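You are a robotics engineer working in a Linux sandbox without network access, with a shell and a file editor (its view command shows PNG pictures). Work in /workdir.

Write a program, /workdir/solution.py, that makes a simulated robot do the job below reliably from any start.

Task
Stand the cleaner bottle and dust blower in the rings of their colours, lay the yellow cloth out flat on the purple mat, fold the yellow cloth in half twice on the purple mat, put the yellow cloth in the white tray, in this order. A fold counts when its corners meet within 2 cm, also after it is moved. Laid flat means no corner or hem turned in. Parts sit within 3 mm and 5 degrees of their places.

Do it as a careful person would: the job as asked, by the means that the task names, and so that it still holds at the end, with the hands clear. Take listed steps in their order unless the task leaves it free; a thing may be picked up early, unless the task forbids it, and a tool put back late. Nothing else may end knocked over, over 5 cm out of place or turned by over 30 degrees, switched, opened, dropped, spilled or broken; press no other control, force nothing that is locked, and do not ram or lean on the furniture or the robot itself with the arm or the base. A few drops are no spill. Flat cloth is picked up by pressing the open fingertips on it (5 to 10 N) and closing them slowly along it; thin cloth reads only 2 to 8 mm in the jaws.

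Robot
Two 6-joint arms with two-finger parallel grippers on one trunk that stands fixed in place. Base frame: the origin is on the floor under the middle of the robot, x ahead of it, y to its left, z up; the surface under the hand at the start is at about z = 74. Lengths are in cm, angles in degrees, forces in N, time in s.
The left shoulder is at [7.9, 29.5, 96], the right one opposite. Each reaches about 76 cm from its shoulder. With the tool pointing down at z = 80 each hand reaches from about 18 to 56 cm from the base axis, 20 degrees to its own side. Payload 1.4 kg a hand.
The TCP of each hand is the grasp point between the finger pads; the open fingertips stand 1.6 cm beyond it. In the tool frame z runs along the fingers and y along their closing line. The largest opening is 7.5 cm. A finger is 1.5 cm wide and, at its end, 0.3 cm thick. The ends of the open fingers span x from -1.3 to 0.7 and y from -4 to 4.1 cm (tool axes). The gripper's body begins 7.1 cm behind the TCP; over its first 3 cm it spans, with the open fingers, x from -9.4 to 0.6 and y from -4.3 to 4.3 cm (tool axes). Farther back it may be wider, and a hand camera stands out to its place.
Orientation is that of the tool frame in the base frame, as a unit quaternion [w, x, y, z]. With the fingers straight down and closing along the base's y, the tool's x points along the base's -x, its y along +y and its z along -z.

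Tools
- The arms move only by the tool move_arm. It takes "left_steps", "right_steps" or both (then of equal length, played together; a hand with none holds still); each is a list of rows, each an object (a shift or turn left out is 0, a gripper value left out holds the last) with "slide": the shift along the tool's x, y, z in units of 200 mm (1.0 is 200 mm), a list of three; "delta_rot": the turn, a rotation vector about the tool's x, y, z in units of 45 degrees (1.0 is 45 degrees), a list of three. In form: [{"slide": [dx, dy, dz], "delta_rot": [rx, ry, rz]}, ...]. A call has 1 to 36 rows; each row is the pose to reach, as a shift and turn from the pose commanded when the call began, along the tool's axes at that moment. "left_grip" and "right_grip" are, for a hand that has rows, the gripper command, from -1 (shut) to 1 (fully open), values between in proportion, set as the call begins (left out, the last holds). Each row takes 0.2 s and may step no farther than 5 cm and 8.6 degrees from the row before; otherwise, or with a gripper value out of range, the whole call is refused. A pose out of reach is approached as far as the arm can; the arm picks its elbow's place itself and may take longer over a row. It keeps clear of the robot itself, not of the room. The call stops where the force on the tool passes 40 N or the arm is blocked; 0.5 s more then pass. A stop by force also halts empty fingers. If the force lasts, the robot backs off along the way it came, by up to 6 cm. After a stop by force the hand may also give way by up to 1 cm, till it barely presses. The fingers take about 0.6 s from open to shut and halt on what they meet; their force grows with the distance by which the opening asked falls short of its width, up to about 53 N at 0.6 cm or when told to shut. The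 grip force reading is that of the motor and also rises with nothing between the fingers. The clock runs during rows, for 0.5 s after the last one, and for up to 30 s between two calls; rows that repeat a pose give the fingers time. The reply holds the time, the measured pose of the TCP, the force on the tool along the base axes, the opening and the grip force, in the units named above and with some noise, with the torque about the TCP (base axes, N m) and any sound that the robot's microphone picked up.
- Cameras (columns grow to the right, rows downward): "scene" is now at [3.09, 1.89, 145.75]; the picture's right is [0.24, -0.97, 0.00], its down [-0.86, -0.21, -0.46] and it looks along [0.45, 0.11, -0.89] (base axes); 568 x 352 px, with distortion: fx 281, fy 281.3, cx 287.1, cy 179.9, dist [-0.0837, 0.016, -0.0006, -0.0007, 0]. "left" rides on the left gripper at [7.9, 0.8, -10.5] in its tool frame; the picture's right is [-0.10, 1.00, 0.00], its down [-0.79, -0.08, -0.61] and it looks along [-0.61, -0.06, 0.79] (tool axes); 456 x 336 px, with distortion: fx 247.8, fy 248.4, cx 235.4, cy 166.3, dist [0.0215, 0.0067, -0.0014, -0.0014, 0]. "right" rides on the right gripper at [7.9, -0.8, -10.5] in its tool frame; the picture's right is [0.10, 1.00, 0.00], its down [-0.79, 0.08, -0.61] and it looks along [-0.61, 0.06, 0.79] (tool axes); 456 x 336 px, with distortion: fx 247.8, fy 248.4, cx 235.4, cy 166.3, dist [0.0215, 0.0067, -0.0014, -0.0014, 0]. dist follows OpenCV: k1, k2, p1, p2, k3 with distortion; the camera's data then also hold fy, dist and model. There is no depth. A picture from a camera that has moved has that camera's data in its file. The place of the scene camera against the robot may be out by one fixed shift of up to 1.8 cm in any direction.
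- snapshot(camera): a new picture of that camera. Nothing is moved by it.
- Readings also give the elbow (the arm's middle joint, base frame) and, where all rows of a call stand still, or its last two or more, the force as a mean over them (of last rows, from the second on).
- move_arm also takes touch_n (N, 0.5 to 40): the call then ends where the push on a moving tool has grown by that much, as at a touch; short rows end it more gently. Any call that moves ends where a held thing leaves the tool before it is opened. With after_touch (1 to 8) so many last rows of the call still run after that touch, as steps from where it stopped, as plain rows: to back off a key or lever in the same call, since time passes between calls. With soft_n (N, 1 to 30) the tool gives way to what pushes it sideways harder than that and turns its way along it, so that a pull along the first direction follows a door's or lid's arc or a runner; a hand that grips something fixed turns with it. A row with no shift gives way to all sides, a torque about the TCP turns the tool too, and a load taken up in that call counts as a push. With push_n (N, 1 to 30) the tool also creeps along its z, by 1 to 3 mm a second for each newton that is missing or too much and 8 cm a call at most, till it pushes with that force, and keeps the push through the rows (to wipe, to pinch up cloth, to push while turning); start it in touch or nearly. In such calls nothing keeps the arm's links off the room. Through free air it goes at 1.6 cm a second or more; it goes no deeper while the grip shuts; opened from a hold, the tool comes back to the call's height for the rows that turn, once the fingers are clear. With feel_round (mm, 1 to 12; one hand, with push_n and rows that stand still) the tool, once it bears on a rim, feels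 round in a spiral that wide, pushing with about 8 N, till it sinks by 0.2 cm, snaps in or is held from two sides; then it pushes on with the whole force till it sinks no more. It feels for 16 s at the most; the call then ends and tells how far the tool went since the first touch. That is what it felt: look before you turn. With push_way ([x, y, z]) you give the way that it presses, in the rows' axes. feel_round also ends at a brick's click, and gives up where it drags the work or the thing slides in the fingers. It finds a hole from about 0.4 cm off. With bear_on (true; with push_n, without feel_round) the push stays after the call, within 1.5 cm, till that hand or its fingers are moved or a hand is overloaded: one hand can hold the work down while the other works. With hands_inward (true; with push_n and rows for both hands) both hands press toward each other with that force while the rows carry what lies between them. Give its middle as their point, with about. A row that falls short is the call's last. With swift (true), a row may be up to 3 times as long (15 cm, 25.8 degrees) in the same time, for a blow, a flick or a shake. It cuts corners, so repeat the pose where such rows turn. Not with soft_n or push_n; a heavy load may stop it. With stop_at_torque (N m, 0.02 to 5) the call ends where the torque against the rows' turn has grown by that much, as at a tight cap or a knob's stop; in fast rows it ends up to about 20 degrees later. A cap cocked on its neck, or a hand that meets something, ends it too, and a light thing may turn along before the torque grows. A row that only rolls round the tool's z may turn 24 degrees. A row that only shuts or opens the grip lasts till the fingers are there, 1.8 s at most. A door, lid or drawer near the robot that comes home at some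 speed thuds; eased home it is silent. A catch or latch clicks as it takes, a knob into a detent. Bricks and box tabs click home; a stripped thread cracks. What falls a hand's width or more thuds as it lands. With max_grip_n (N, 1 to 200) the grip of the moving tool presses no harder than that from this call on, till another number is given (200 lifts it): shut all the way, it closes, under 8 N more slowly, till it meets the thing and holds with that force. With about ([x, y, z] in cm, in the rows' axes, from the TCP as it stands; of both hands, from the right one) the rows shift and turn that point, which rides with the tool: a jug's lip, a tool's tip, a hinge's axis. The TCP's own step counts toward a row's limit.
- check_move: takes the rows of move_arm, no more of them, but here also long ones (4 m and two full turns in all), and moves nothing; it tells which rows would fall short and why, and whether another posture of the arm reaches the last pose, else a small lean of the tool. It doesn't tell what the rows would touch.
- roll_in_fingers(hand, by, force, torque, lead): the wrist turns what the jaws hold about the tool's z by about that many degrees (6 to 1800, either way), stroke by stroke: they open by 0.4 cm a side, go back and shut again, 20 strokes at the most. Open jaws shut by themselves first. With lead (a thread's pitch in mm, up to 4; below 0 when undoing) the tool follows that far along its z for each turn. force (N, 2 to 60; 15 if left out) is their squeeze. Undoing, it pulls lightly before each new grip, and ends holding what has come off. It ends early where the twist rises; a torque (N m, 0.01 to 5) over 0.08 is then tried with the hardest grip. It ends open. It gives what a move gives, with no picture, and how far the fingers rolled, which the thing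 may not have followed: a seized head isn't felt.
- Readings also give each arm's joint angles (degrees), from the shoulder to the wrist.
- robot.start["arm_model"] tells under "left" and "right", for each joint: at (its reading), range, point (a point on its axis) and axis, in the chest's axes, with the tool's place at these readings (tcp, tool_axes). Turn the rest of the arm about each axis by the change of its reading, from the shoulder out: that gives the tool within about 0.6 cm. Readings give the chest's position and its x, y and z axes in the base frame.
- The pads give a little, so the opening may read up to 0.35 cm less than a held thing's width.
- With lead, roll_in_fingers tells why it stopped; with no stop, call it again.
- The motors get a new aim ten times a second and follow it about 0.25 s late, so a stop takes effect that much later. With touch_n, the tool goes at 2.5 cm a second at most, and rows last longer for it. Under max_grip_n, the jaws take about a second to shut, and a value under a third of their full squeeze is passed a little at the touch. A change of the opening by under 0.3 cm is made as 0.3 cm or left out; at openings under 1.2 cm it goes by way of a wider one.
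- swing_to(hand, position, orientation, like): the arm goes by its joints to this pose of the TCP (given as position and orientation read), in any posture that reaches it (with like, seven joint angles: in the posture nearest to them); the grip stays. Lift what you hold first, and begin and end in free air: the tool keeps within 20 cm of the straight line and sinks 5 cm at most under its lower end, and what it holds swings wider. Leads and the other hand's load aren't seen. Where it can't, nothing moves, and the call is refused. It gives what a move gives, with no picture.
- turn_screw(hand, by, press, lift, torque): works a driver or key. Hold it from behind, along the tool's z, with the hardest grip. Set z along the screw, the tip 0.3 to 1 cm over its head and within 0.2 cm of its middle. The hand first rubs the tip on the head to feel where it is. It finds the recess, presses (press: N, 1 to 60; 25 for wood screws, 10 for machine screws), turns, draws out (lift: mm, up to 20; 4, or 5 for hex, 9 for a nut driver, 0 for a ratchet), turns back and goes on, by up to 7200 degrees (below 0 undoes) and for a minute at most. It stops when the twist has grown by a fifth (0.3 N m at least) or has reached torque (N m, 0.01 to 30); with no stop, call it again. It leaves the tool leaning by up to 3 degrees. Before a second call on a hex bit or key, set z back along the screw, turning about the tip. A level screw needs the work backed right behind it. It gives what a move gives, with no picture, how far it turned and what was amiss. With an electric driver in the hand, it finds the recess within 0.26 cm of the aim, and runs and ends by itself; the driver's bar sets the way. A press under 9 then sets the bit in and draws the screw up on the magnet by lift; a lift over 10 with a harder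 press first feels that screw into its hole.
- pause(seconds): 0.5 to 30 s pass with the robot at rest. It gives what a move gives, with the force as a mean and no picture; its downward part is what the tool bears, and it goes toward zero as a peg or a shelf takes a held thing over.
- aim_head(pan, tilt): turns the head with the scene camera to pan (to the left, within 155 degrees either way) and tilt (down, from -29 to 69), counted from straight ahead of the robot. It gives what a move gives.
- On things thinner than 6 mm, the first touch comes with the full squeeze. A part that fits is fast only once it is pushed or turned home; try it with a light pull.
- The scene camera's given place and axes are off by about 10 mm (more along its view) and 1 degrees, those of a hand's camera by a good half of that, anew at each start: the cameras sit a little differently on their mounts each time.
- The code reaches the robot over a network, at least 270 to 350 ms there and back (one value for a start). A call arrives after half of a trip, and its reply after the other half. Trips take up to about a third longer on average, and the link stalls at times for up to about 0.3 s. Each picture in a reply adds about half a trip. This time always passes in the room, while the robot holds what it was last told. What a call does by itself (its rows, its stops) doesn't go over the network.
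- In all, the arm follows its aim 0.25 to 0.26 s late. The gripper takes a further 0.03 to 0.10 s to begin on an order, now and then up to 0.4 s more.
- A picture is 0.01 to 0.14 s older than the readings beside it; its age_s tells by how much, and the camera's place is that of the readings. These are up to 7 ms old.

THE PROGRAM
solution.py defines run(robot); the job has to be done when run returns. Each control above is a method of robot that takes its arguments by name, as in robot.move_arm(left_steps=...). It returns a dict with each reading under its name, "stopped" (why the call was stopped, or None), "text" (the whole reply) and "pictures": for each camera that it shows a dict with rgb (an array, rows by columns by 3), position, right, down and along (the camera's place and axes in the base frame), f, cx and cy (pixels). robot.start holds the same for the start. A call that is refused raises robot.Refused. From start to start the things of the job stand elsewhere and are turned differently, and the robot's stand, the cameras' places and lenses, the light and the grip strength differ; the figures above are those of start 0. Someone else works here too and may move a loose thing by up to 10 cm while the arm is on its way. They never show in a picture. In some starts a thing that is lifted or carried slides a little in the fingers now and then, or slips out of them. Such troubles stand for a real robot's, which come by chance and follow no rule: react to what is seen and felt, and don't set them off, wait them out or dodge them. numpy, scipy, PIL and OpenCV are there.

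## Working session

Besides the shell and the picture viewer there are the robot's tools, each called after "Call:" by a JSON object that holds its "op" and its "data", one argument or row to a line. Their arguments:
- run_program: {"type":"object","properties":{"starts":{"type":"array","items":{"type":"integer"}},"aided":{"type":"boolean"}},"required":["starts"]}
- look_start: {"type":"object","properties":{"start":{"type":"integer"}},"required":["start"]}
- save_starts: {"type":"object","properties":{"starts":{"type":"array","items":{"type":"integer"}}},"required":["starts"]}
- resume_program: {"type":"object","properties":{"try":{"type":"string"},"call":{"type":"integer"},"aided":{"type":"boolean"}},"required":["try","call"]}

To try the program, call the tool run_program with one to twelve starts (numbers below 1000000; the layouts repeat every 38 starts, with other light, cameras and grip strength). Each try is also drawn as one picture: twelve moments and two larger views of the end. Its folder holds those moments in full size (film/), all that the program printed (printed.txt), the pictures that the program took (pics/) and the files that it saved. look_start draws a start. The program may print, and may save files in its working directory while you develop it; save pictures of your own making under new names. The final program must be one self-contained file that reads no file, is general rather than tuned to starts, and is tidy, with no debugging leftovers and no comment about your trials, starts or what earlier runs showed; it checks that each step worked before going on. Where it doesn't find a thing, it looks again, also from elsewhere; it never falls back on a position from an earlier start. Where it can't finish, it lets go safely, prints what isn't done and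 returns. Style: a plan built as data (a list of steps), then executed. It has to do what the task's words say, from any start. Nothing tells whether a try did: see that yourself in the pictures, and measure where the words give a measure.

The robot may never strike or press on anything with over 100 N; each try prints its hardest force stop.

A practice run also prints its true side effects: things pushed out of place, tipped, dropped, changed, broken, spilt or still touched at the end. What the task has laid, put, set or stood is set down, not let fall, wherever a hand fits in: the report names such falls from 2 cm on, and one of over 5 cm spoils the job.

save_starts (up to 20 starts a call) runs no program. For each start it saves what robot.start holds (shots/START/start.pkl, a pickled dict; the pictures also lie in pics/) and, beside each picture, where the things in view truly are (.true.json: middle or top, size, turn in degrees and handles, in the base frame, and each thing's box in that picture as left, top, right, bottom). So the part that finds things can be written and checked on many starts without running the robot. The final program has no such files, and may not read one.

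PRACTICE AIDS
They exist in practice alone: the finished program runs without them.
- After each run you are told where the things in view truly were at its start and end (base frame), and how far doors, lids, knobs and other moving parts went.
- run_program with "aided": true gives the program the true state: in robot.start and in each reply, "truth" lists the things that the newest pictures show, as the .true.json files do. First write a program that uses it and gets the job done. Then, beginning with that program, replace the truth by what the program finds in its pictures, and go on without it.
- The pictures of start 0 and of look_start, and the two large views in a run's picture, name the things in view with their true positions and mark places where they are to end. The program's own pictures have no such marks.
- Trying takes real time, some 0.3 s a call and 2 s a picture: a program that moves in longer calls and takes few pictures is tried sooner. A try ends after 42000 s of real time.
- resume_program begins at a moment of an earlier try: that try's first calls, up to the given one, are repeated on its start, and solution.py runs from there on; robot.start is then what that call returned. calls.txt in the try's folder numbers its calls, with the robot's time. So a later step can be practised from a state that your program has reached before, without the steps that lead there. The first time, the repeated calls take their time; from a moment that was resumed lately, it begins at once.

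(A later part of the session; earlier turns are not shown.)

```bash
cd /workdir && cat src/50_sheet.py src/60_job.py
```

```text
# ---------------------------------------------------------------- the cloth in a picture

SIDE = 35.4
DIAGONAL = SIDE * math.sqrt(2)


def own_fingers(view):
    """Mask of what a hand's own fingers and body hide from its camera."""
    mask = np.zeros(view.hue.shape, np.uint8)
    if view.name in HANDS:
        finger = np.array([(x, view.gap / 2 + y, z) for z, xs, ys in ((TIP, (-0.8, 0.7), (0, 0.4)), (-7, (-9.4, 0.7), (0, 2.4)))
                           for x in xs for y in ys])
        body = np.array([(x, y, z) for x in (-9.4, 0.7) for y in (-6.2, 6.2) for z in (-6.8, -9)])
        for part in (finger, finger * [1, -1, 1], body):
            pixels = view.project(view.hand_pose[0] + part @ view.hand_pose[1].T)
            cv2.fillConvexPoly(mask, cv2.convexHull(np.clip(pixels, -2000, 2000).astype(np.int32)), 1)
    return cv2.dilate(mask, np.ones((13, 13)))


class Sheet:
    """The outline of the cloth on the table, anticlockwise, as one picture shows it."""

    SPACING = 0.25

    def __init__(self, view, survey, height=0.2):
        pixels = np.argwhere(view.colour("yellow"))[:, ::-1]
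        x, y = survey.to_mat(view.on_plane(pixels, survey.table)).T
        mask = np.zeros(view.hue.shape, np.uint8)
        mask[pixels[:, 1], pixels[:, 0]] = (np.abs(x) < MAT[0] / 2 + 0.5) & (np.abs(y) < 53)
        patches = outlines(cv2.morphologyEx(mask, cv2.MORPH_OPEN, np.ones((3, 3))), 150)
        if not patches:
            raise Setback("the yellow cloth is not in sight")
        pixels = max(patches, key=lambda outline: cv2.contourArea(outline.astype(np.float32)))
        pixels = steepest(view.smooth @ np.float32([0.5, 0.5, -1]), pixels, -outward(pixels, 2), 2)[0]
        sure = view.shows(pixels, 4) & (sample(own_fingers(view), pixels) == 0)
        rows = np.c_[view.on_plane(pixels, survey.table + height)[:, :2].clip(-150, 150), sure]
        if cv2.contourArea(rows[:, :2].astype(np.float32), True) < 0:
            rows = rows[::-1]
        along = np.cumsum(length(rows[:, :2] - np.roll(rows[:, :2], 1, 0)))
        rows = np.array([np.interp(np.arange(0, along[-1], self.SPACING), along, column, period=along[-1]) for column in rows.T]).T
        self.points, self.sure = rows[:, :2], rows[:, 2] > 0.99
        self.share = cv2.contourArea(self.points.astype(np.float32)) / SIDE ** 2

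    def extreme(self, way, near=None, within=5.0):
        """Index of the point that lies farthest along a way, of all or of those near a place."""
        reach = self.points @ way
        if near is None:
            return reach.argmax()
        close = (length(self.points - near) < within) & self.sure
        index = np.where(close, reach, -np.inf).argmax()
        if not close[np.arange(index - 2, index + 3) % len(close)].all():
            raise Setback("the yellow cloth is not where it was seen")
        return index

    def hems(self, index, span=4.0):
        """The directions in which the outline leaves one or more of its points."""
        steps = round(span / self.SPACING)
        return [unit(self.points[(index + way * steps) % len(self.points)] - self.points[index]) for way in (1, -1)]

    def corner(self, index):
        """A point of the outline, the way into the cloth from it and its inner angle."""
        ahead, back = self.hems(index)
        angle = (bearing(back) - bearing(ahead)) % 360
        return self.points[index], heading(bearing(ahead) + angle / 2), angle

    def tips(self):
        """Indices of the points that stand out, the sharpest first."""
        found = {self.extreme(heading(way)) for way in range(0, 360, 15)}
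        return sorted(found, key=lambda index: abs(self.corner(index)[2] - 80))

    def four(self, yaw):
        """Indices of the four corners, anticlockwise from the near right one as seen along a yaw."""
        box = cv2.boxPoints(cv2.minAreaRect(self.points.astype(np.float32)))
        yaw += wrap(bearing(box[1] - box[0]) - yaw, 90)
        return [self.extreme(heading(yaw + way)) for way in (-135, -45, 45, 135)]

    def side(self, first, last):
        """The outline from one point on to another, and how far inside of their chord it runs."""
        points = self.points[np.arange(first, first + (last - first) % len(self.points) + 1) % len(self.points)]
        return points, (points - points[0]) @ left_of(unit(points[-1] - points[0]))


# ---------------------------------------------------------------- the job

# Poses for the survey: distance from the arm's base, bearing from the mat's middle, height, turn, lean.
LOOKS = [(30, 0, 27, 0, 15), (33, -16, 22, 60, 10), (40, 0, 29, 35, 35), (41, 8, 21, 75, 5), (50, 0, 22, 0, 30),
         (41, -8, 21, -75, 5), (40, 0, 29, -35, 35), (33, 16, 22, -60, 10), (26, 0, 21, 0, -8)]

PLATE = np.array([17.5, 42.0, 88.0])            # how far the robot's own plate reaches ahead, aside and up


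def box_distance(beyond):
    """Distance from a box, given how far points lie beyond its faces."""
    return length(np.maximum(beyond, 0)) + np.minimum(beyond.max(-1), 0)


class Worker:
    """Moves and looks that every step of the job needs."""

    def __init__(self, robot):
        self.rig = Rig(robot)
        self.arms = self.rig.arms
        self.survey = Survey(self.rig)
        self.poses = {}         # where the bottle and the blower were last seen
        self.tray = None        # its middle and turn

    @property
    def table(self):
        return self.survey.table

    def parked(self, hand):
        way = self.survey.mat_yaw + (26 if hand == "left" else -12)
        return at(self.arms[hand].linkage.base + 17 * heading(way), self.table + 26), facing(way)

    def park(self, *hands):
        ways = {hand: self.route(hand, self.parked(hand)) for hand in hands or HANDS
                if length(self.arms[hand].pose[0] - self.parked(hand)[0]) > 2}
        if ways:
            self.rig.move(ways, opening=JAWS)

    def in_tray(self, spot, height=TRAY_FLOOR):
        return at(self.tray[0] + turn([0, 0, self.tray[1]])[:2, :2] @ spot, self.table + height)

    def free_space(self, points, ignore):
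        """Distance of each point from all on and round the table that a hand must not hit."""
        height = points[:, 2] - self.table
        x, y = self.survey.to_mat(points).T
        gaps = [MAT[0] / 2 - x, y + 52,
                box_distance(np.c_[points[:, 0], np.abs(points[:, 1]), points[:, 2]] - PLATE)]
        gaps += [box_distance(np.c_[length(points[:, :2] - arm.linkage.base) - 7, points[:, 2] - 104]) for arm in self.arms.values()]
        if self.tray:
            x, y = ((points[:, :2] - self.tray[0]) @ turn([0, 0, self.tray[1]])[:2, :2]).T
            rim = box_distance(np.abs(np.c_[x, y]) - TRAY / 2)
            walls = np.minimum(np.abs(rim), np.maximum(np.abs(x - 8.6), rim))
            gaps.append(box_distance(np.c_[walls - 0.3, height - TRAY_RIM - 0.8]))
        for thing, (base, frame) in self.poses.items():
            if thing is not ignore:
                local = (points - base) @ frame
                gaps.append(box_distance(np.c_[length(local[:, :2]) - thing.radius, local[:, 2] - thing.height, -local[:, 2]]))
        return np.min(gaps, 0)

    def margin(self, hand, poses, ignore=None, load=None):
        """The least room, in cm, that the hand and the joints have at these poses; a load is a thing and its hold."""
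        balls = [hand_balls()]
        if load:
            ignore, (base, frame) = load
            balls.append([(*(base + frame[:, 2] * level), ignore.radius) for level in np.arange(1.5, ignore.height - 1, 2.5)])
        balls = np.vstack(balls)
        points = np.vstack([position + balls[:, :3] @ axes.T for position, axes in poses])
        may_touch = np.tile(balls[:, 2] > -3, len(poses))
        gaps = np.minimum(self.free_space(points, ignore), points[:, 2] - self.table + 2.5 * may_touch)
        return min((gaps - np.tile(balls[:, 3], len(poses))).min(), min(self.arms[hand].slack(pose) for pose in poses) / 4)

    def route(self, hand, goal, load=None):
        """Way points to a pose: straight if that is clear, else over or round what stands in the way."""
        arm = self.arms[hand]
        start = arm.goal
        joints = [arm.linkage.inverse(*pose) for pose in (start, goal)]
        side = at(unit(left_of(goal[0][:2] - start[0][:2])), 0)
        enough = min(2.5, self.margin(hand, [start, goal], load=load) - 0.1)
        tried = []
        for rise, aside in [(None, 0), (0, 0), (4, 0), (0, 7), (0, -7), (8, 0), (0, 13), (0, -13), (12, 0), (6, 10), (6, -10)]:
            way = []
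            for share in (0.12, 0.5, 0.88):
                position = between(start, goal, share)[0] + side * aside * math.sin(math.pi * share) ** 0.5
                if rise is not None:
                    position[2] = max(start[0][2], goal[0][2]) + rise
                way.append((position, arm.linkage.forward(joints[0] + (joints[1] - joints[0]) * share)[1]))
            way.append(goal)
            tried.append((self.margin(hand, [row[0] for row in in_steps([start], zip(way), 3, 20)], load=load), way))
            if tried[-1][0] >= enough:
                return way
        return max(tried, key=lambda entry: entry[0])[1]

    def travel(self, hand, goal, load=None, **options):
        return self.rig.move({hand: self.route(hand, goal, load)}, **options)

    def tips(self, hand):
        """Where the fingertips of a hand were last sent, with the tool's axes."""
        position, axes = self.arms[hand].goal
        return position + TIP * axes[:, 2], axes

    def reaching(self, hand, tips):
        """The tool's pose for given fingertips, with the fingers pitched outward as far as the arm's reach demands."""
        arm = self.arms[hand]
        hinge = at(heading(arm.bearing_to(tips[0]) - 90), 0)
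        tried = []
        for pitch in range(95):
            axes = turn(hinge * pitch) @ tips[1]
            pose = tips[0] - TIP * axes[:, 2], axes
            tried.append((arm.slack(pose), pose))
            if tried[-1][0] > 7:
                break
        return max(tried, key=lambda entry: entry[0])[1]

    def sweep(self, ways, step=2.2, **options):
        """Moves the fingertips of the hands through their way points at an even pace."""
        rows = in_steps([self.tips(hand) for hand in ways], zip(*ways.values()), step, 6)
        ways = {hand: [self.reaching(hand, tips) for tips in way] for hand, way in zip(ways, zip(*rows))}
        return self.rig.move(ways, step=4.5, **options)

    def find_mat(self):
        view = self.survey.view("scene", self.rig.robot.start["pictures"]["scene"])
        for pan in (None, 0, -40, 40):
            if pan is not None:
                self.rig.call("aim_head", pan=pan, tilt=58)
                view = self.survey.look("scene")
            if self.survey.find_mat(view):
                return
        raise Trouble("the purple mat is not in sight")

    def calibrate(self):
        survey = self.survey
        self.find_mat()
        self.park()
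        self.rig.call("aim_head", pan=bearing(survey.from_mat([0, 3])), tilt=60)
        view = survey.look("scene")
        survey.find_mat(view)
        survey.add(view)
        for hand, arm in self.arms.items():
            views = []
            for reach, swing, height, twist, lean in LOOKS:
                way = arm.bearing_to(survey.mat_middle) + swing
                pose = at(arm.linkage.base + reach * heading(way), self.table + height), facing(way + twist, lean)
                if arm.slack(pose) > 2:
                    self.rig.move({hand: pose}, hold=1)
                    views.append(survey.look(hand))
                    survey.add(views[-1])
            survey.add_fingers(views)
            self.park(hand)
        if survey.solve() > 1.5:
            raise Trouble("the cameras do not agree on the mat's place")

    def overview(self):
        """A picture of the bench with both arms out of the way."""
        self.park()
        return self.survey.look("scene")

    def locate_tray(self, view):
        near = self.tray or (self.survey.from_mat([-14, 36]), self.survey.mat_yaw)
        score, middle, yaw = find_tray(view, self.table, *near)
        if score > 0.09:
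            self.tray = middle, yaw
        return score > 0.09
```

```bash
cd /workdir && cat src/70_stand.py
```

```text
class Stander:
    """Stands the bottle and the blower in their rings."""

    def __init__(self, worker):
        self.worker = worker
        self.rig, self.survey, self.poses = worker.rig, worker.survey, worker.poses

    def on_bench(self, point):
        x, y = self.survey.to_mat(point)
        return abs(x) < MAT[0] / 2 + 1 and abs(y) < 56

    def ring_spot(self, thing):
        return self.worker.in_tray(RING_SPOTS[thing])

    def spot_in(self, view, thing):
        """Looks for a thing all over one picture and notes its pose."""
        RINGS[thing].blot(view, (self.ring_spot(thing), np.eye(3)), 1.0)
        score, pose = thing.find(view, self.worker.table, self.on_bench)
        if score < 0.18:
            return False
        standing = pose[1][2, 2] > 0.5
        self.poses[thing] = thing.fit(view, pose, [1, 1, 0.2, 0.5, 0.5, 0.5] if standing else [1, 1, 0.6, 6, 6, 10])[1]
        return True

    def locate(self, thing):
        """Finds the tray and both things; for the one wanted, with the hands' cameras too if need be."""
        worker = self.worker
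        view = worker.overview()
        if not worker.locate_tray(view) and not worker.tray:
            raise Trouble("the tray is not in sight")
        seen = {each: self.spot_in(view, each) for each in RINGS}
        if seen[thing]:
            return
        for hand, arm in worker.arms.items():
            for reach, twist in ((30, 0), (30, 50), (42, 85), (30, -50), (42, -85)):
                way = arm.bearing_to(self.survey.mat_middle)
                worker.travel(hand, (at(arm.linkage.base + reach * heading(way), worker.table + 22), facing(way + twist, 5)))
                if self.spot_in(self.survey.look(hand), thing):
                    return
            worker.park(hand)
        raise Trouble(f"the {thing.name} is not in sight")

    @staticmethod
    def way_in(grasp):
        """The far and the near pose on the way to a grasp, then the grasp."""
        return [shifted(grasp, grasp[1] @ back) for back in ([3.5, 0, -13], [2, 0, -4], [0, 0, 0])]

    @staticmethod
    def upright(hold, spot, yaw):
        """The tool's pose that stands a held thing on a spot."""
        axis = hold[1][:, 2]
        axes = facing(yaw, math.degrees(math.atan2(-axis[0], -axis[2])))
        axes = turn(np.degrees(np.cross(axes @ axis, UP))) @ axes
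        return spot - axes @ hold[0], axes

    def best_setting(self, hand, thing, hold, spot):
        """Merit and yaw of the best way to stand a held thing on a spot."""
        options = []
        for twist in range(-90, 91, 15):
            yaw = self.worker.arms[hand].bearing_to(spot) + twist
            pose = self.upright(hold, spot, yaw)
            margin = self.worker.margin(hand, self.way_in(pose) + [shifted(pose, 5 * UP)], thing)
            options.append((min(margin, 1.5) - 0.008 * abs(twist), yaw))
        return max(options)

    def grasps(self, hand, thing):
        """Ways to take a thing where it is, the best first: merit, the tool's pose and the hold that it gives."""
        base, frame = self.poses[thing]
        axis = frame[:, 2]
        point = base + axis * GRIP_LEVEL[thing]
        if axis[2] > 0.9:
            way = self.worker.arms[hand].bearing_to(point)
            styles = [(way + twist, lean, 0.008 * abs(twist) + 0.02 * abs(lean - 22))
                      for lean in (14, 22, 32, 44, 56, 64, 72) for twist in range(-90, 91, 15)]
        else:
            styles = [(bearing(axis) + twist, lean, 0) for twist in (0, 180) for lean in (-33, -22, -10, 10, 25, 35, 44)]
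        options = []
        for yaw, lean, cost in styles:
            grasp = point, facing(yaw, lean)
            margin = self.worker.margin(hand, self.way_in(grasp) + [shifted(grasp, 5 * UP)], thing)
            options.append((min(margin, 1.5) - cost, grasp, ((base - point) @ grasp[1], grasp[1].T @ frame)))
        return sorted(options, key=lambda option: -option[0])

    def free_spots(self, thing):
        """Places on the mat where a thing can be put down for a new grasp, those near its ring first."""
        spots = at(self.survey.from_mat(grid(18, 6) - [4, 0]), self.worker.table)
        spots = spots[self.worker.free_space(spots + 3 * UP, thing) > 8]
        return spots[np.argsort(length(spots - self.ring_spot(thing)))][::2]

    def plan(self, thing):
        """Hand, grasp and the spot to stand the thing on: None for its ring, if one grasp allows that."""
        options = {}
        for hand in HANDS:
            for merit, grasp, hold in self.grasps(hand, thing):
                if merit > -1.3:
                    options.setdefault((hand, round(math.atan2(hold[1][0, 2], hold[1][2, 2]), 1)), (merit, grasp, hold))
        standing = self.poses[thing][1][2, 2] > 0.9
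        for spot in [None] * int(standing) + list(self.free_spots(thing)):
            plans = []
            for (hand, _), (merit, grasp, hold) in options.items():
                setting = self.best_setting(hand, thing, hold, self.ring_spot(thing) if spot is None else spot)[0]
                if setting > -0.3:
                    plans.append((merit + setting, hand, grasp, spot))
            if plans:
                return max(plans, key=lambda plan: plan[0])[1:]
        return None

    def lay_anew(self, thing):
        """Lays a fallen thing down where a hand can take it so as to stand it up."""
        merit, grasp, hand = max(((*self.grasps(hand, thing)[0][:2], hand) for hand in HANDS), key=lambda option: option[0])
        if merit < -1.3:
            raise Trouble(f"no hand gets at the {thing.name}")
        hold = self.pick(hand, thing, grasp)
        if hold is None:
            return
        for spot in self.free_spots(thing)[::-1]:
            for twist in (80, -80, 120, -120, 40, -40, 0):
                pose = spot + thing.radius * UP, turn([0, 0, twist]) @ grasp[1]
                if self.worker.margin(hand, self.way_in(pose), load=(thing, hold)) > 1:
                    self.poses[thing] = pose[0] + pose[1] @ hold[0], pose[1] @ hold[1]
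                    if self.plan(thing):
                        self.worker.travel(hand, shifted(pose, 4 * UP), (thing, hold), step=2.5)
                        self.rig.move({hand: shifted(pose, -0.3 * UP)}, step=0.5, touch_n=7)
                        return self.let_go(hand)
        self.rig.move({hand: grasp}, step=0.5, touch_n=7)
        self.let_go(hand)
        raise Trouble(f"the {thing.name} cannot be stood up")

    def pick(self, hand, thing, grasp):
        """Goes to a thing, looking again on the way, and grips it; gives the hold, or None if that failed."""
        worker, arm = self.worker, self.worker.arms[hand]
        if not worker.travel(hand, self.way_in(grasp)[0], opening=JAWS, hold=1):
            return None
        standing = self.poses[thing][1][2, 2] > 0.9
        spread = [1, 1, 0.25, 1, 1, 1] if standing else [1, 1, 0.6, 6, 6, 10]
        for stage in (1, 2, 3):
            view = self.survey.look(hand)
            score, pose = thing.search(view, self.poses[thing], 3 if stage == 1 else 0.9, 0.3)
            share, pose = thing.fit(view, pose, spread)
            point = pose[0] + pose[1][:, 2] * GRIP_LEVEL[thing]
            if score < 0.2 or share < 0.4 or length(point - grasp[0]) > (4, 1.5, 1)[stage - 1]:
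                self.rig.move({hand: self.way_in(grasp)[0]})
                return None
            self.poses[thing] = pose
            twist = 0 if standing else wrap(bearing(pose[1][:, 2]) - bearing(grasp[1][:, 1]) - 90, 180)
            grasp = point, turn([0, 0, twist]) @ grasp[1]
            if not self.rig.move({hand: self.way_in(grasp)[min(stage, 2)]}, step=2, hold=1, exact=stage > 1):
                self.rig.move({hand: self.way_in(grasp)[0]})
                return None
        position, axes = arm.pose
        hold = (pose[0] - position) @ axes * [1, 0, 1], axes.T @ pose[1]
        self.rig.grip([hand], 0, max_grip_n=20)
        self.rig.grip([hand], 0)
        if not (self.holding(hand) and self.rig.move({hand: shifted(arm.goal, 5 * UP)}, step=1.5)):
            self.let_go(hand)
            return None
        return hold

    def holding(self, hand):
        return 2.5 < self.worker.arms[hand].gap < 5.4

    def let_go(self, hand):
        self.rig.grip([hand], JAWS)
        self.rig.move({hand: self.way_in(self.worker.arms[hand].goal)[1::-1]}, step=2, hold=1)

    def see_hold(self, hand, view, thing, hold):
        """The hold as a picture shows it; the thing may have slid or turned between the fingers."""
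        position, axes = self.worker.arms[hand].pose
        guesses = []
        for pitch in range(-40, 41, 8):
            change = axes @ turn([0, pitch, 0])
            pose, slides = (position + change @ hold[0], change @ hold[1]), np.arange(-1, 4.1, 0.5)
            scores = thing.likeness(view, pose, -slides[:, None] * pose[1][:, 2])
            guesses += [(score * (1 if pitch or slide else 1.3) - 0.002 * abs(pitch), shifted(pose, -slide * pose[1][:, 2]))
                        for score, slide in zip(scores, slides)]
        fits = []
        for favour, pose in ((0.1, self.held_pose(hand, hold)), (0, max(guesses, key=lambda guess: guess[0])[1])):
            along = np.c_[np.cross(axes[:, 1], pose[1][:, 2]), axes[:, 1], pose[1][:, 2]]
            share, pose = thing.fit(view, pose, [0.1, 0.15, 0.4, 1.5, 3, 1], along, SQUEEZED[thing])
            fits.append((share + favour, share, pose))
        _, share, pose = max(fits, key=lambda fit: fit[0])
        return ((pose[0] - position) @ axes, axes.T @ pose[1]) if share > 0.25 else hold

    def held_pose(self, hand, hold):
        position, axes = self.worker.arms[hand].pose
        return position + axes @ hold[0], axes @ hold[1]

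    def lower(self, hand, hold, spot, yaw):
        """Lowers the held thing till it bears on something; gives how high its foot is then over the spot."""
        for touch in (5, 7, 8, 9):
            before = self.held_pose(hand, hold)[0][2]
            self.rig.move({hand: self.upright(hold, spot - 0.9 * UP, yaw)}, step=0.4, exact=touch == 5, touch_n=touch)
            height = self.held_pose(hand, hold)[0][2]
            if (touch > 5 and before - height < 0.25) or height < spot[2] + 0.3 or not self.holding(hand):
                break
        return height - spot[2]

    def set_down(self, hand, thing, hold, spot):
        """Stands the held thing on the mat."""
        yaw = self.best_setting(hand, thing, hold, spot)[1]
        lift = max(0, self.worker.table + 14 - self.worker.arms[hand].goal[0][2])
        self.worker.travel(hand, shifted(self.worker.arms[hand].goal, lift * UP), (thing, hold), step=2.5)
        for height in (5, 1.5):
            if self.holding(hand):
                self.worker.travel(hand, self.upright(hold, spot + height * UP, yaw), (thing, hold), step=2.5, hold=1)
                hold = self.see_hold(hand, self.survey.look(hand), thing, hold)
        if self.holding(hand):
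            self.lower(hand, hold, spot, yaw)
        self.let_go(hand)

    def beside_ring(self, hand, thing, hold, yaw):
        """A pose with the held thing next to its ring, from which the camera sees all of the ring."""
        spot, options = self.ring_spot(thing), []
        for dip in (0, 15, 30, 45):
            for back in (2.5, 6, 10, 14):
                for side in (-6, 6):
                    shift = at(side * heading(yaw + 90) - back * heading(yaw), max(RINGS[thing].height, 2.6) + 1.8)
                    position, axes = self.upright(hold, spot + shift, yaw)
                    pose = position, axes @ turn([0, dip, 0])
                    x, _, z = (spot - position) @ pose[1] - HAND_BALLS[2, :3]
                    margin = self.worker.margin(hand, [pose], load=(thing, hold))
                    options.append((min(margin, 1) + min(-x / z - 0.27, 0) * 10 - 0.01 * dip - 0.03 * back, pose))
        return max(options, key=lambda option: option[0])[1]

    def see_ring(self, hand, thing, hold):
        """The hold and the ring's place from one picture; the latter is None if the ring is not there."""
        view = self.survey.look(hand)
        hold = self.see_hold(hand, view, thing, hold)
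        ring, held = RINGS[thing], self.held_pose(hand, hold)
        thing.blot(view, held)
        score, pose = ring.search(view, (self.ring_spot(thing), np.eye(3)), 3, 0.3)
        fits = [ring.fit(view, shifted(pose, shift * view.axes[:, 1] * [1, 1, 0]), [1, 1, 0.25, 0.3, 0.3, 0.3], cover=(thing, held))
                for shift in (0, -0.5, 0.5)]
        share, pose = max(fits, key=lambda fit: fit[0])
        return hold, pose[0] if share > 0.6 and score > 0.4 else None

    def line_up(self, hand, thing, hold, spot, yaw):
        """The ring's place, corrected sideways by a picture with the held thing over it."""
        view, held, along = self.survey.look(hand), self.held_pose(hand, hold), turn([0, 0, yaw])
        share, pose = RINGS[thing].fit(view, (spot, np.eye(3)), [0.03, 0.3, 0.03, 0.1, 0.1, 0.1], along, cover=(thing, held))
        return pose[0] if share > 0.4 else spot

    def insert(self, hand, thing, hold):
        """Carries the held thing to its ring and lowers it in; gives whether it stands there, and the hold."""
        worker, rim = self.worker, RINGS[thing].height
        for nudge in [(0, 0), (0, 0), (0.4, 0), (-0.4, 0), (0, 0.4), (0, -0.4), (0.75, 0), (-0.75, 0)]:
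            yaw = self.best_setting(hand, thing, hold, self.ring_spot(thing))[1]
            worker.travel(hand, self.beside_ring(hand, thing, hold, yaw), (thing, hold), step=2.5, hold=1)
            if not self.holding(hand):
                break
            hold, spot = self.see_ring(hand, thing, hold)
            if spot is None:
                worker.locate_tray(self.survey.look("scene"))
                continue
            merit, yaw = self.best_setting(hand, thing, hold, spot)
            if merit < -0.7:
                break
            self.rig.move({hand: self.upright(hold, spot + (rim + 2.2) * UP, yaw)}, step=1.5, exact=True)
            self.rig.move({hand: self.upright(hold, spot + (rim + 1.4) * UP, yaw)}, step=0.5, hold=1, exact=True)
            spot = self.line_up(hand, thing, hold, spot, yaw) + turn([0, 0, yaw]) @ at(nudge, 0)
            self.rig.move({hand: self.upright(hold, spot + (rim + 0.6) * UP, yaw)}, step=0.5, hold=1, exact=True)
            if self.holding(hand) and self.lower(hand, hold, spot, yaw) < 0.7 and self.holding(hand):
                self.poses[thing] = spot, np.eye(3)
                return True, hold
            if not self.holding(hand):
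                break
            clear = spot[2] + rim + 2 - self.held_pose(hand, hold)[0][2]
            self.rig.move({hand: shifted(worker.arms[hand].goal, max(clear, 1.5) * UP)}, step=1)
        return False, hold

    def stands(self, view, thing, spot, leeway):
        """Whether a picture shows the thing upright on a spot."""
        score, pose = thing.search(view, (spot, np.eye(3)), 2.4, 0.3)
        pose = thing.fit(view, pose, [1, 1, 0.2, 0.5, 0.5, 0.5], cover=(RINGS[thing], (spot, np.eye(3))))[1]
        return score > 0.18 and length(pose[0][:2] - spot[:2]) < leeway

    def stand(self, thing):
        for _ in range(10):
            self.locate(thing)
            plan = self.plan(thing)
            if plan is None:
                self.lay_anew(thing)
                continue
            hand, grasp, spot = plan
            hold = self.pick(hand, thing, grasp)
            if hold is None:
                continue
            seated, hold = self.insert(hand, thing, hold) if spot is None else (False, hold)
            if seated:
                self.let_go(hand)
                spot = self.poses[thing][0]
                if self.stands(self.survey.look(hand), thing, spot, 1.0) or self.stands(self.worker.overview(), thing, spot, 1.0):
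                    return
            elif self.holding(hand):
                spots = self.free_spots(thing) if spot is None else [spot]
                self.set_down(hand, thing, hold, max(spots, key=lambda s: min(self.best_setting(hand, thing, hold, s)[0], 1)))
            else:
                self.let_go(hand)
        raise Trouble(f"the {thing.name} does not stand in its ring")
```

```bash
cd /workdir && cat src/80_cloth.py dev/hooks.py
```

```text
SIGN = {"left": 1, "right": -1}
CORNER_DEPTH = 2.8          # how far from its tip a corner is pinched


class Draper:
    """Pinches up the cloth, trails it over the mat and lets go of it."""

    def __init__(self, worker):
        self.worker = worker
        self.rig, self.survey, self.arms = worker.rig, worker.survey, worker.arms
        self.held = {}          # for each hand that holds cloth, how far its fingers were apart

    def lay_out_bench(self):
        """Chooses the line along which the cloth is laid: before the robot, on the mat and clear of the tray."""
        x, y = self.survey.to_mat(np.mean([arm.linkage.base for arm in self.arms.values()], 0))
        tray = self.survey.to_mat(self.worker.tray[0])[1] - TRAY[1] / 2
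        middle = min(np.clip(y, -4.5, 2), tray - SIDE / 2 - 2)
        self.origin = np.array([x - 6, middle])
        self.near, self.wall, self.tray_side = -MAT[0] / 2 - self.origin[0], -52 - middle, tray - middle

    def spot(self, ahead, aside):
        return self.survey.from_mat(self.origin + [ahead, aside])

    def on_bench(self, point):
        return self.survey.to_mat(point) - self.origin

    def tips(self, hand, ahead, aside, height, yaw, lean=10.0, tilt=0.0):
        """Fingertips over a spot of the bench; the yaw counts from its forward way and is kept within the wrist's range."""
        spot = self.spot(ahead, aside)
        way = self.arms[hand].bearing_to(spot)
        yaw = way + np.clip(wrap(self.survey.mat_yaw + yaw - way), -100, 100)
        return at(spot, self.worker.table + height), turn([0, 0, yaw]) @ turn([tilt, 0, 0]) @ facing(0, lean)

    def touching(self, point, axes, height):
        return at(point, self.worker.table + height) - TIP * axes[:, 2], axes

    def sheet(self, camera="scene"):
        return Sheet(self.survey.look(camera), self.survey)

    def posture(self, hand, point, way):
        """Merit and axes of the best way to pinch at a point with the pinched ridge running along a way."""
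        options = []
        for twist in (0, 180, 15, -15, 165, -165, 30, -30, 150, -150):
            for lean in (8, 0, 16, 24, 31, 38, 44):
                axes = facing(bearing(way) + twist, lean)
                margin = self.worker.margin(hand, [self.touching(point, axes, height) for height in (0, 7)])
                options.append((min(margin, 1.5) - 0.03 * abs(wrap(twist, 180)) - 0.01 * abs(lean - 8) - 0.001 * abs(twist), axes))
        return max(options, key=lambda option: option[0])

    def hover(self, hand, point, way, opening=4.0, height=7.0):
        """Brings the opened fingers over a point; gives the tool's axes."""
        merit, axes = self.posture(hand, point, way)
        if merit < -1 or not self.worker.travel(hand, self.touching(point, axes, height), opening=opening, hold=1, max_grip_n=200):
            raise Setback(f"the {hand} hand does not get at the cloth")
        return axes

    def height(self, hand):
        position, axes = self.arms[hand].pose
        return position[2] + TIP * axes[2, 2] - self.worker.table

    def pressing(self, hand, force=6):
        return {"push_n": force, "push_way": (self.arms[hand].told[1].T @ -UP).tolist()}

    def press(self, hand, point, axes, force=6):
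        """Sets the fingertips down on a point until they bear on it."""
        arm = self.arms[hand]
        self.rig.move({hand: self.touching(point, axes, 2.2)}, step=2, exact=True)
        self.rig.move({hand: self.touching(point, axes, 0.5)}, step=0.8, exact=True)
        for _ in range(4):
            before = self.height(hand)
            self.rig.move({hand: arm.goal}, hold=3, **self.pressing(hand, force))
            if before - self.height(hand) < 0.35:
                return

    def pinch(self, hand, point, axes, shut=0.0):
        """Presses the open fingertips on the cloth and closes them along it."""
        arm = self.arms[hand]
        opening = arm.gap
        self.press(hand, point, axes)
        self.rig.move({hand: arm.goal}, hold=7, opening=shut, **self.pressing(hand))
        self.held[hand] = opening
        self.carry({hand: [(at(self.worker.tips(hand)[0], self.worker.table + 1.5), axes)]}, step=1)

    def pinch_corner(self, hand, sheet, index):
        """Pinches a corner of the outline after a look at it from close by."""
        tip, inward, _ = sheet.corner(index)
        axes = self.hover(hand, tip + CORNER_DEPTH * inward, inward)
        sheet = self.sheet(hand)
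        tip, inward, _ = sheet.corner(sheet.extreme(-inward, tip))
        self.pinch(hand, tip + CORNER_DEPTH * inward, axes)

    def carry(self, ways, **options):
        if not self.worker.sweep(ways, **options) or any(self.arms[hand].gap < 0.08 for hand in self.held):
            raise Setback("the cloth did not come along")

    def release(self, *hands):
        """Sets the fingertips on the table and opens them there, which spreads the pinched ridge."""
        self.worker.sweep({hand: [(at(self.worker.tips(hand)[0], self.worker.table - 0.4), self.worker.tips(hand)[1])]
                           for hand in hands}, step=0.5, hold=1, exact=True)
        self.rig.grip(hands, max(self.held.pop(hand) for hand in hands))
        self.worker.sweep({hand: [shifted(self.worker.tips(hand), height * UP) for height in (1.5, 9)] for hand in hands})

    def put_down(self):
        """Lays down whatever the hands still hold, and gets them clear of it."""
        holding = [hand for hand in self.held if self.arms[hand].gap >= 0.08]
        ways = {}
        for hand in holding:
            ahead, aside = np.clip(self.on_bench(self.worker.tips(hand)[0]), (32, self.wall + 12), (55, self.tray_side - 6))
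            ways[hand] = [self.tips(hand, ahead, aside, 2, -30 * SIGN[hand])]
        if ways:
            self.worker.sweep(ways)
        self.held.clear()
        self.rig.grip(HANDS, 4)
        self.worker.sweep({hand: [(at(self.worker.tips(hand)[0], max(self.worker.tips(hand)[0][2], self.worker.table + 12)),
                                   self.worker.tips(hand)[1])] for hand in HANDS})

    def apart(self):
        return length(self.worker.tips("left")[0] - self.worker.tips("right")[0])

    def carry_pair(self, stations, yaws, **options):
        """Carries the cloth between both hands; a station gives ahead, aside, height and the hands' distance."""
        self.carry({hand: [self.tips(hand, ahead, aside + sign * span / 2, height, -sign * yaw)
                           for (ahead, aside, height, span), yaw in zip(stations, yaws)]
                    for hand, sign in SIGN.items()}, **options)


class Spreader(Draper):
    """Lays the cloth out flat."""

    def trail(self):
        """Lets the cloth hang from the right hand and trails it over the bench; its farthest corner ends last."""
        start = np.array([38.0, min(self.tray_side - 11, 17)])
        way = heading(-math.degrees(math.asin(min((start[1] - self.wall - 11) / 54, 1))))
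        start[0] -= 14 * way[0]
        here = self.on_bench(self.worker.tips("right")[0])
        lifted = (here + start) / 2
        self.carry({"right": [self.tips("right", *lifted, 36, 30), self.tips("right", *start, 52, 60)]}, step=2.8, hold=4)
        self.carry({"right": [self.tips("right", *(start + far * way), height, yaw)
                              for far, height, yaw in ((1, 47, 60), (38, 8, 50), (54, 3, 45))]})

    def hold_corner(self, sheet):
        """Gets a true corner into the right hand: then the trailed cloth is as long as its diagonal."""
        choices = [index for index in sheet.tips() if self.posture("right", *sheet.corner(index)[:2])[0] > 0.6]
        if not choices:
            raise Setback("the right hand does not get at the cloth")
        index = choices[self.attempts % len(choices)]
        for _ in range(4):
            self.pinch_corner("right", sheet, index)
            self.trail()
            sheet, held = self.sheet(), self.worker.tips("right")[0][:2]
            index = length(sheet.points - held).argmax()
            if length(sheet.points[index] - held) > DIAGONAL - CORNER_DEPTH - 4:
                return sheet, index
            self.release("right")
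        raise Setback("no corner of the cloth came free")

    def lay_forward(self, span, aside, end):
        near = max(self.near + 2, 25)
        here = np.mean([self.on_bench(self.worker.tips(hand)[0]) for hand in HANDS], 0)
        self.carry_pair([(*(here + [near + 6, aside]) / 2, 18, min(span, self.apart()) - 1), (near + 3, aside, 39, span - 0.5),
                         (near, aside, 37, span)], (45, 45, 45), hold=4)
        self.carry_pair([(near, aside, 34, span), (near + 27, aside, 7, span), (end - 1, aside, 2, span), (end, aside, 1.5, span - 0.6)],
                        (45, 30, 10, 10))

    def lay_backward(self, span):
        self.carry_pair([(45, 0, 20, span - 1), (60, 0, 37, span - 0.3), (68, 0, 37, span)], (55, 80, 80), hold=4)
        self.carry_pair([(67, 0, 33, span), (40, 0, 6, span), (31, 0, 2, span), (30, 0, 1.5, span - 0.6)], (80, 50, 45, 45))

    def open_out(self, sheet):
        """Gets two neighbouring corners into the hands and lays the cloth down by them."""
        sheet, index = self.hold_corner(sheet)
        held = self.worker.tips("right")[0][:2]
        across = left_of(unit(sheet.points[index] - held))
        options = []
        for way in (across, -across):
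            shoulder = sheet.points[sheet.extreme(way)]
            along = unit(held - shoulder)
            point = shoulder - 2.4 * way + 1.5 * along
            options.append((min((shoulder - held) @ way, 10) + 3 * self.posture("left", point, along)[0], point, along))
        _, point, along = max(options, key=lambda option: option[0])
        self.pinch("left", point, self.hover("left", point, along))
        span = self.apart()
        self.lay_forward(span, self.tray_side - 12 - span / 2, 63)
        self.release("left")
        self.worker.park("left")
        sheet = self.sheet()
        self.pinch_corner("left", sheet, sheet.extreme(heading(self.survey.mat_yaw - 155)))
        self.lay_forward(SIDE - 1.41 * CORNER_DEPTH, 0, 66)
        self.release(*HANDS)

    def lay_again(self, sheet, forward):
        """Takes both far or both near corners and lays the cloth down by them."""
        corners = sheet.four(self.survey.mat_yaw)
        for hand, index in zip(HANDS, (corners[2], corners[1]) if forward else (corners[3], corners[0])):
            self.pinch_corner(hand, sheet, index)
        span = SIDE - 1.41 * CORNER_DEPTH + 0.7
        if forward:
            self.lay_forward(span, 0, 66)
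        else:
            self.lay_backward(span)
        self.release(*HANDS)

    def is_flat(self, sheet):
        corners = sheet.four(self.survey.mat_yaw)
        points = sheet.points[corners]
        bulge = max(np.abs(sheet.side(first, last)[1]).max() for first, last in zip(corners, np.roll(corners, -1)))
        return (sheet.share > 0.955 and bulge < 1.3 and length(points - np.roll(points, 1, 0)).min() > SIDE - 2 and
                length(points - np.roll(points, 2, 0)).min() > DIAGONAL - 2.2)

    def spread(self):
        forward = None
        for self.attempts in range(8):
            try:
                view = self.worker.overview()
                self.worker.locate_tray(view)
                self.lay_out_bench()
                sheet = Sheet(view, self.survey)
                if self.is_flat(sheet):
                    return
                if forward is None or sheet.share < 0.68:
                    self.open_out(sheet)
                    forward = False
                else:
                    self.lay_again(sheet, forward)
                    forward = not forward
            except Setback as setback:
                self.setback(setback)
                forward = None
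        raise Trouble("the yellow cloth does not lie flat")

    def setback(self, setback):
        self.put_down()


import pickle, time, sys, os
TAGS = []; TAG = [None]; WORK = []
LOG = []
OUT = open('dbg.txt', 'w')
np.set_printoptions(suppress=True, linewidth=220, precision=2)
def dbg(*a): print('[%d]' % len(LOG), *a, file=OUT, flush=True)
_call = Rig.call
def _logged(self, name, **kw):
    t0 = time.time()
    r = _call(self, name, **kw)
    LOG.append((name, {k: (v if not k.endswith('_steps') else len(v)) for k, v in kw.items()}, {k: v for k, v in r.items() if k != 'text'}, time.time() - t0))
    if name == 'snapshot':
        f = sys._getframe(1); names = []
        while f and len(names) < 1:
            if f.f_code.co_name not in ('look', 'sheet', 'overview', 'g', 'call', '<lambda>'): names.append(f.f_code.co_name)
            f = f.f_back
        TAGS.append((TAG[0] or names[0], len(LOG))); TAG[0] = None
        c = next((t for t in r.get('truth', []) if 'cloth' in t['name']), None)
        if c and kw['camera'] == 'scene' and WORK and WORK[0].tray and WORK[1:]: dbg('  <%s>' % TAGS[-1][0], cloth_text(c))
    for k, v in r.items():
        if 'out of reach' in k: dbg('   REACH', k[:10], v[:120])
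    if r.get('stopped') and not (kw.get('touch_n') and 'as much as was asked' in r['stopped']): dbg('   STOPPED', r['stopped'][:150])
    return r
Rig.call = _logged
def truth(robot, key, top=False):
    for r in [l[2] for l in LOG[::-1]] + [robot.start]:
        for t in r.get('truth', []):
            if key in t['name'] and ('top' in t) == top: return t
def dump(robot, extra=None):
    pickle.dump(dict(start=robot.start, log=LOG, extra=extra), open('log.pkl', 'wb'))
def short(v):
    if isinstance(v, Shape): return v.name
    if isinstance(v, View): return '<%s>' % getattr(v, 'name', '')
    if isinstance(v, np.ndarray):
        if v.shape == (3, 3): return 'R(z=%s)' % v[:, 2].round(2)
        return str(v.round(2)) if v.size < 13 else '<%s>' % (v.shape,)
    if isinstance(v, (tuple, list)): return '(' + ', '.join(short(x) for x in v[:6]) + ')'
    if isinstance(v, dict): return '{' + ', '.join(f'{short(k)}: {short(x)}' for k, x in v.items()) + '}'
    if isinstance(v, (float, np.floating)): return '%.2f' % v
    return str(v)[:40]
def trace(cls, *names, args=False):
    for name in names:
        def make(f, name):
            def g(self, *a, **k):
                t0 = time.process_time(); r = f(self, *a, **k)
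                dbg(name, short(a) if args else '', '->', short(r), '(%.1fs)' % (time.process_time() - t0) if time.process_time() - t0 > 1 else ''); return r
            return g
        setattr(cls, name, make(getattr(cls, name), name))
def save_state(w, name):
    sv = w.survey
    pickle.dump(dict(state=sv.state, prior=sv.prior, mounts=sv.mounts, tray=w.tray, poses={t.name: p for t, p in w.poses.items()}, told={h: a.told for h, a in w.arms.items()},
                     start={k: v for k, v in w.rig.robot.start.items() if k in ('arm_model', 'chest position')}, call=len(LOG)), open(name + '.pkl', 'wb'))
    dbg('saved', name)
def load_state(robot, path):
    S = pickle.load(open('/workdir/runs/' + path + '.pkl', 'rb'))
    robot.start.update(S['start'])
    w = Worker(robot); sv = w.survey; sv.state, sv.prior, sv.mounts, w.tray = S['state'], S['prior'], S['mounts'], S['tray']
    for t in RINGS:
        if t.name in S['poses']: w.poses[t] = S['poses'][t.name]
    for h, a in w.arms.items(): a.offsets = sv.state[sv.PARTS[h]][:6]; a.told = S['told'][h]
    return w
def now(): return next((l[2]['t'] for l in LOG[::-1] if 't' in l[2]), 0)
def own(C):
    w = WORK[0]; tm = truth(w.rig.robot, 'mat', True); C = np.array(C, float)
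    return at(w.survey.from_mat((C[:, :2] - tm['top'][:2]) @ turn([0, 0, 45 * round(w.survey.mat_yaw / 45)])[:2, :2]), C[:, 2] - 74) if tm else C
def cloth_text(c):
    C = own(c['own_corners'])
    return 't=%.0f open %.2f top %.1f ' % (now(), c['lies_open'], c['top_z'] - 74) + ' '.join('(%.1f %.1f %.1f)' % tuple(p) for p in C) + ' sides ' + str(length(C - np.roll(C, -1, 0)).round(1))
def peek(tag, cam='scene'):
    TAG[0] = tag; return WORK[0].survey.look(cam)
def after(cls, name, f):
    old = getattr(cls, name)
    def g(self, *a, **k):
        r = old(self, *a, **k); f(self, r, *a, **k); return r
    setattr(cls, name, g)
def before(cls, name, f):
    old = getattr(cls, name)
    def g(self, *a, **k):
        f(self, *a, **k); return old(self, *a, **k)
    setattr(cls, name, g)
def start_number(): return int(os.getcwd().split('start')[-1])
def flat_text(self, sheet):
    f = sheet.four(self.survey.mat_yaw); P = sheet.points[f]
    return 'share %.3f' % sheet.share + ' sides %s diag %s' % (length(P - np.roll(P, -1, 0)).round(1), length(P[:2] - P[2:]).round(1)) + ' ang %s' % [round(sheet.corner(i)[2]) for i in f] + ' dev ' + ' '.join('%.1f/%.1f' % (sheet.side(a, b)[1].min(), sheet.side(a, b)[1].max()) for a, b in zip(f, f[1:] + f[:1]))
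def watch_margin(w, ways, **k):
    for h, way in ways.items():
        rows = in_steps([w.tips(h)], zip(way), 4, 20); m = [w.margin(h, [w.reaching(h, r[0])]) for r in rows]
        if min(m) < 0.3: dbg('   margin', h, '%.1f' % min(m), 'at', rows[int(np.argmin(m))][0][0])
before(Worker, 'sweep', watch_margin)
```

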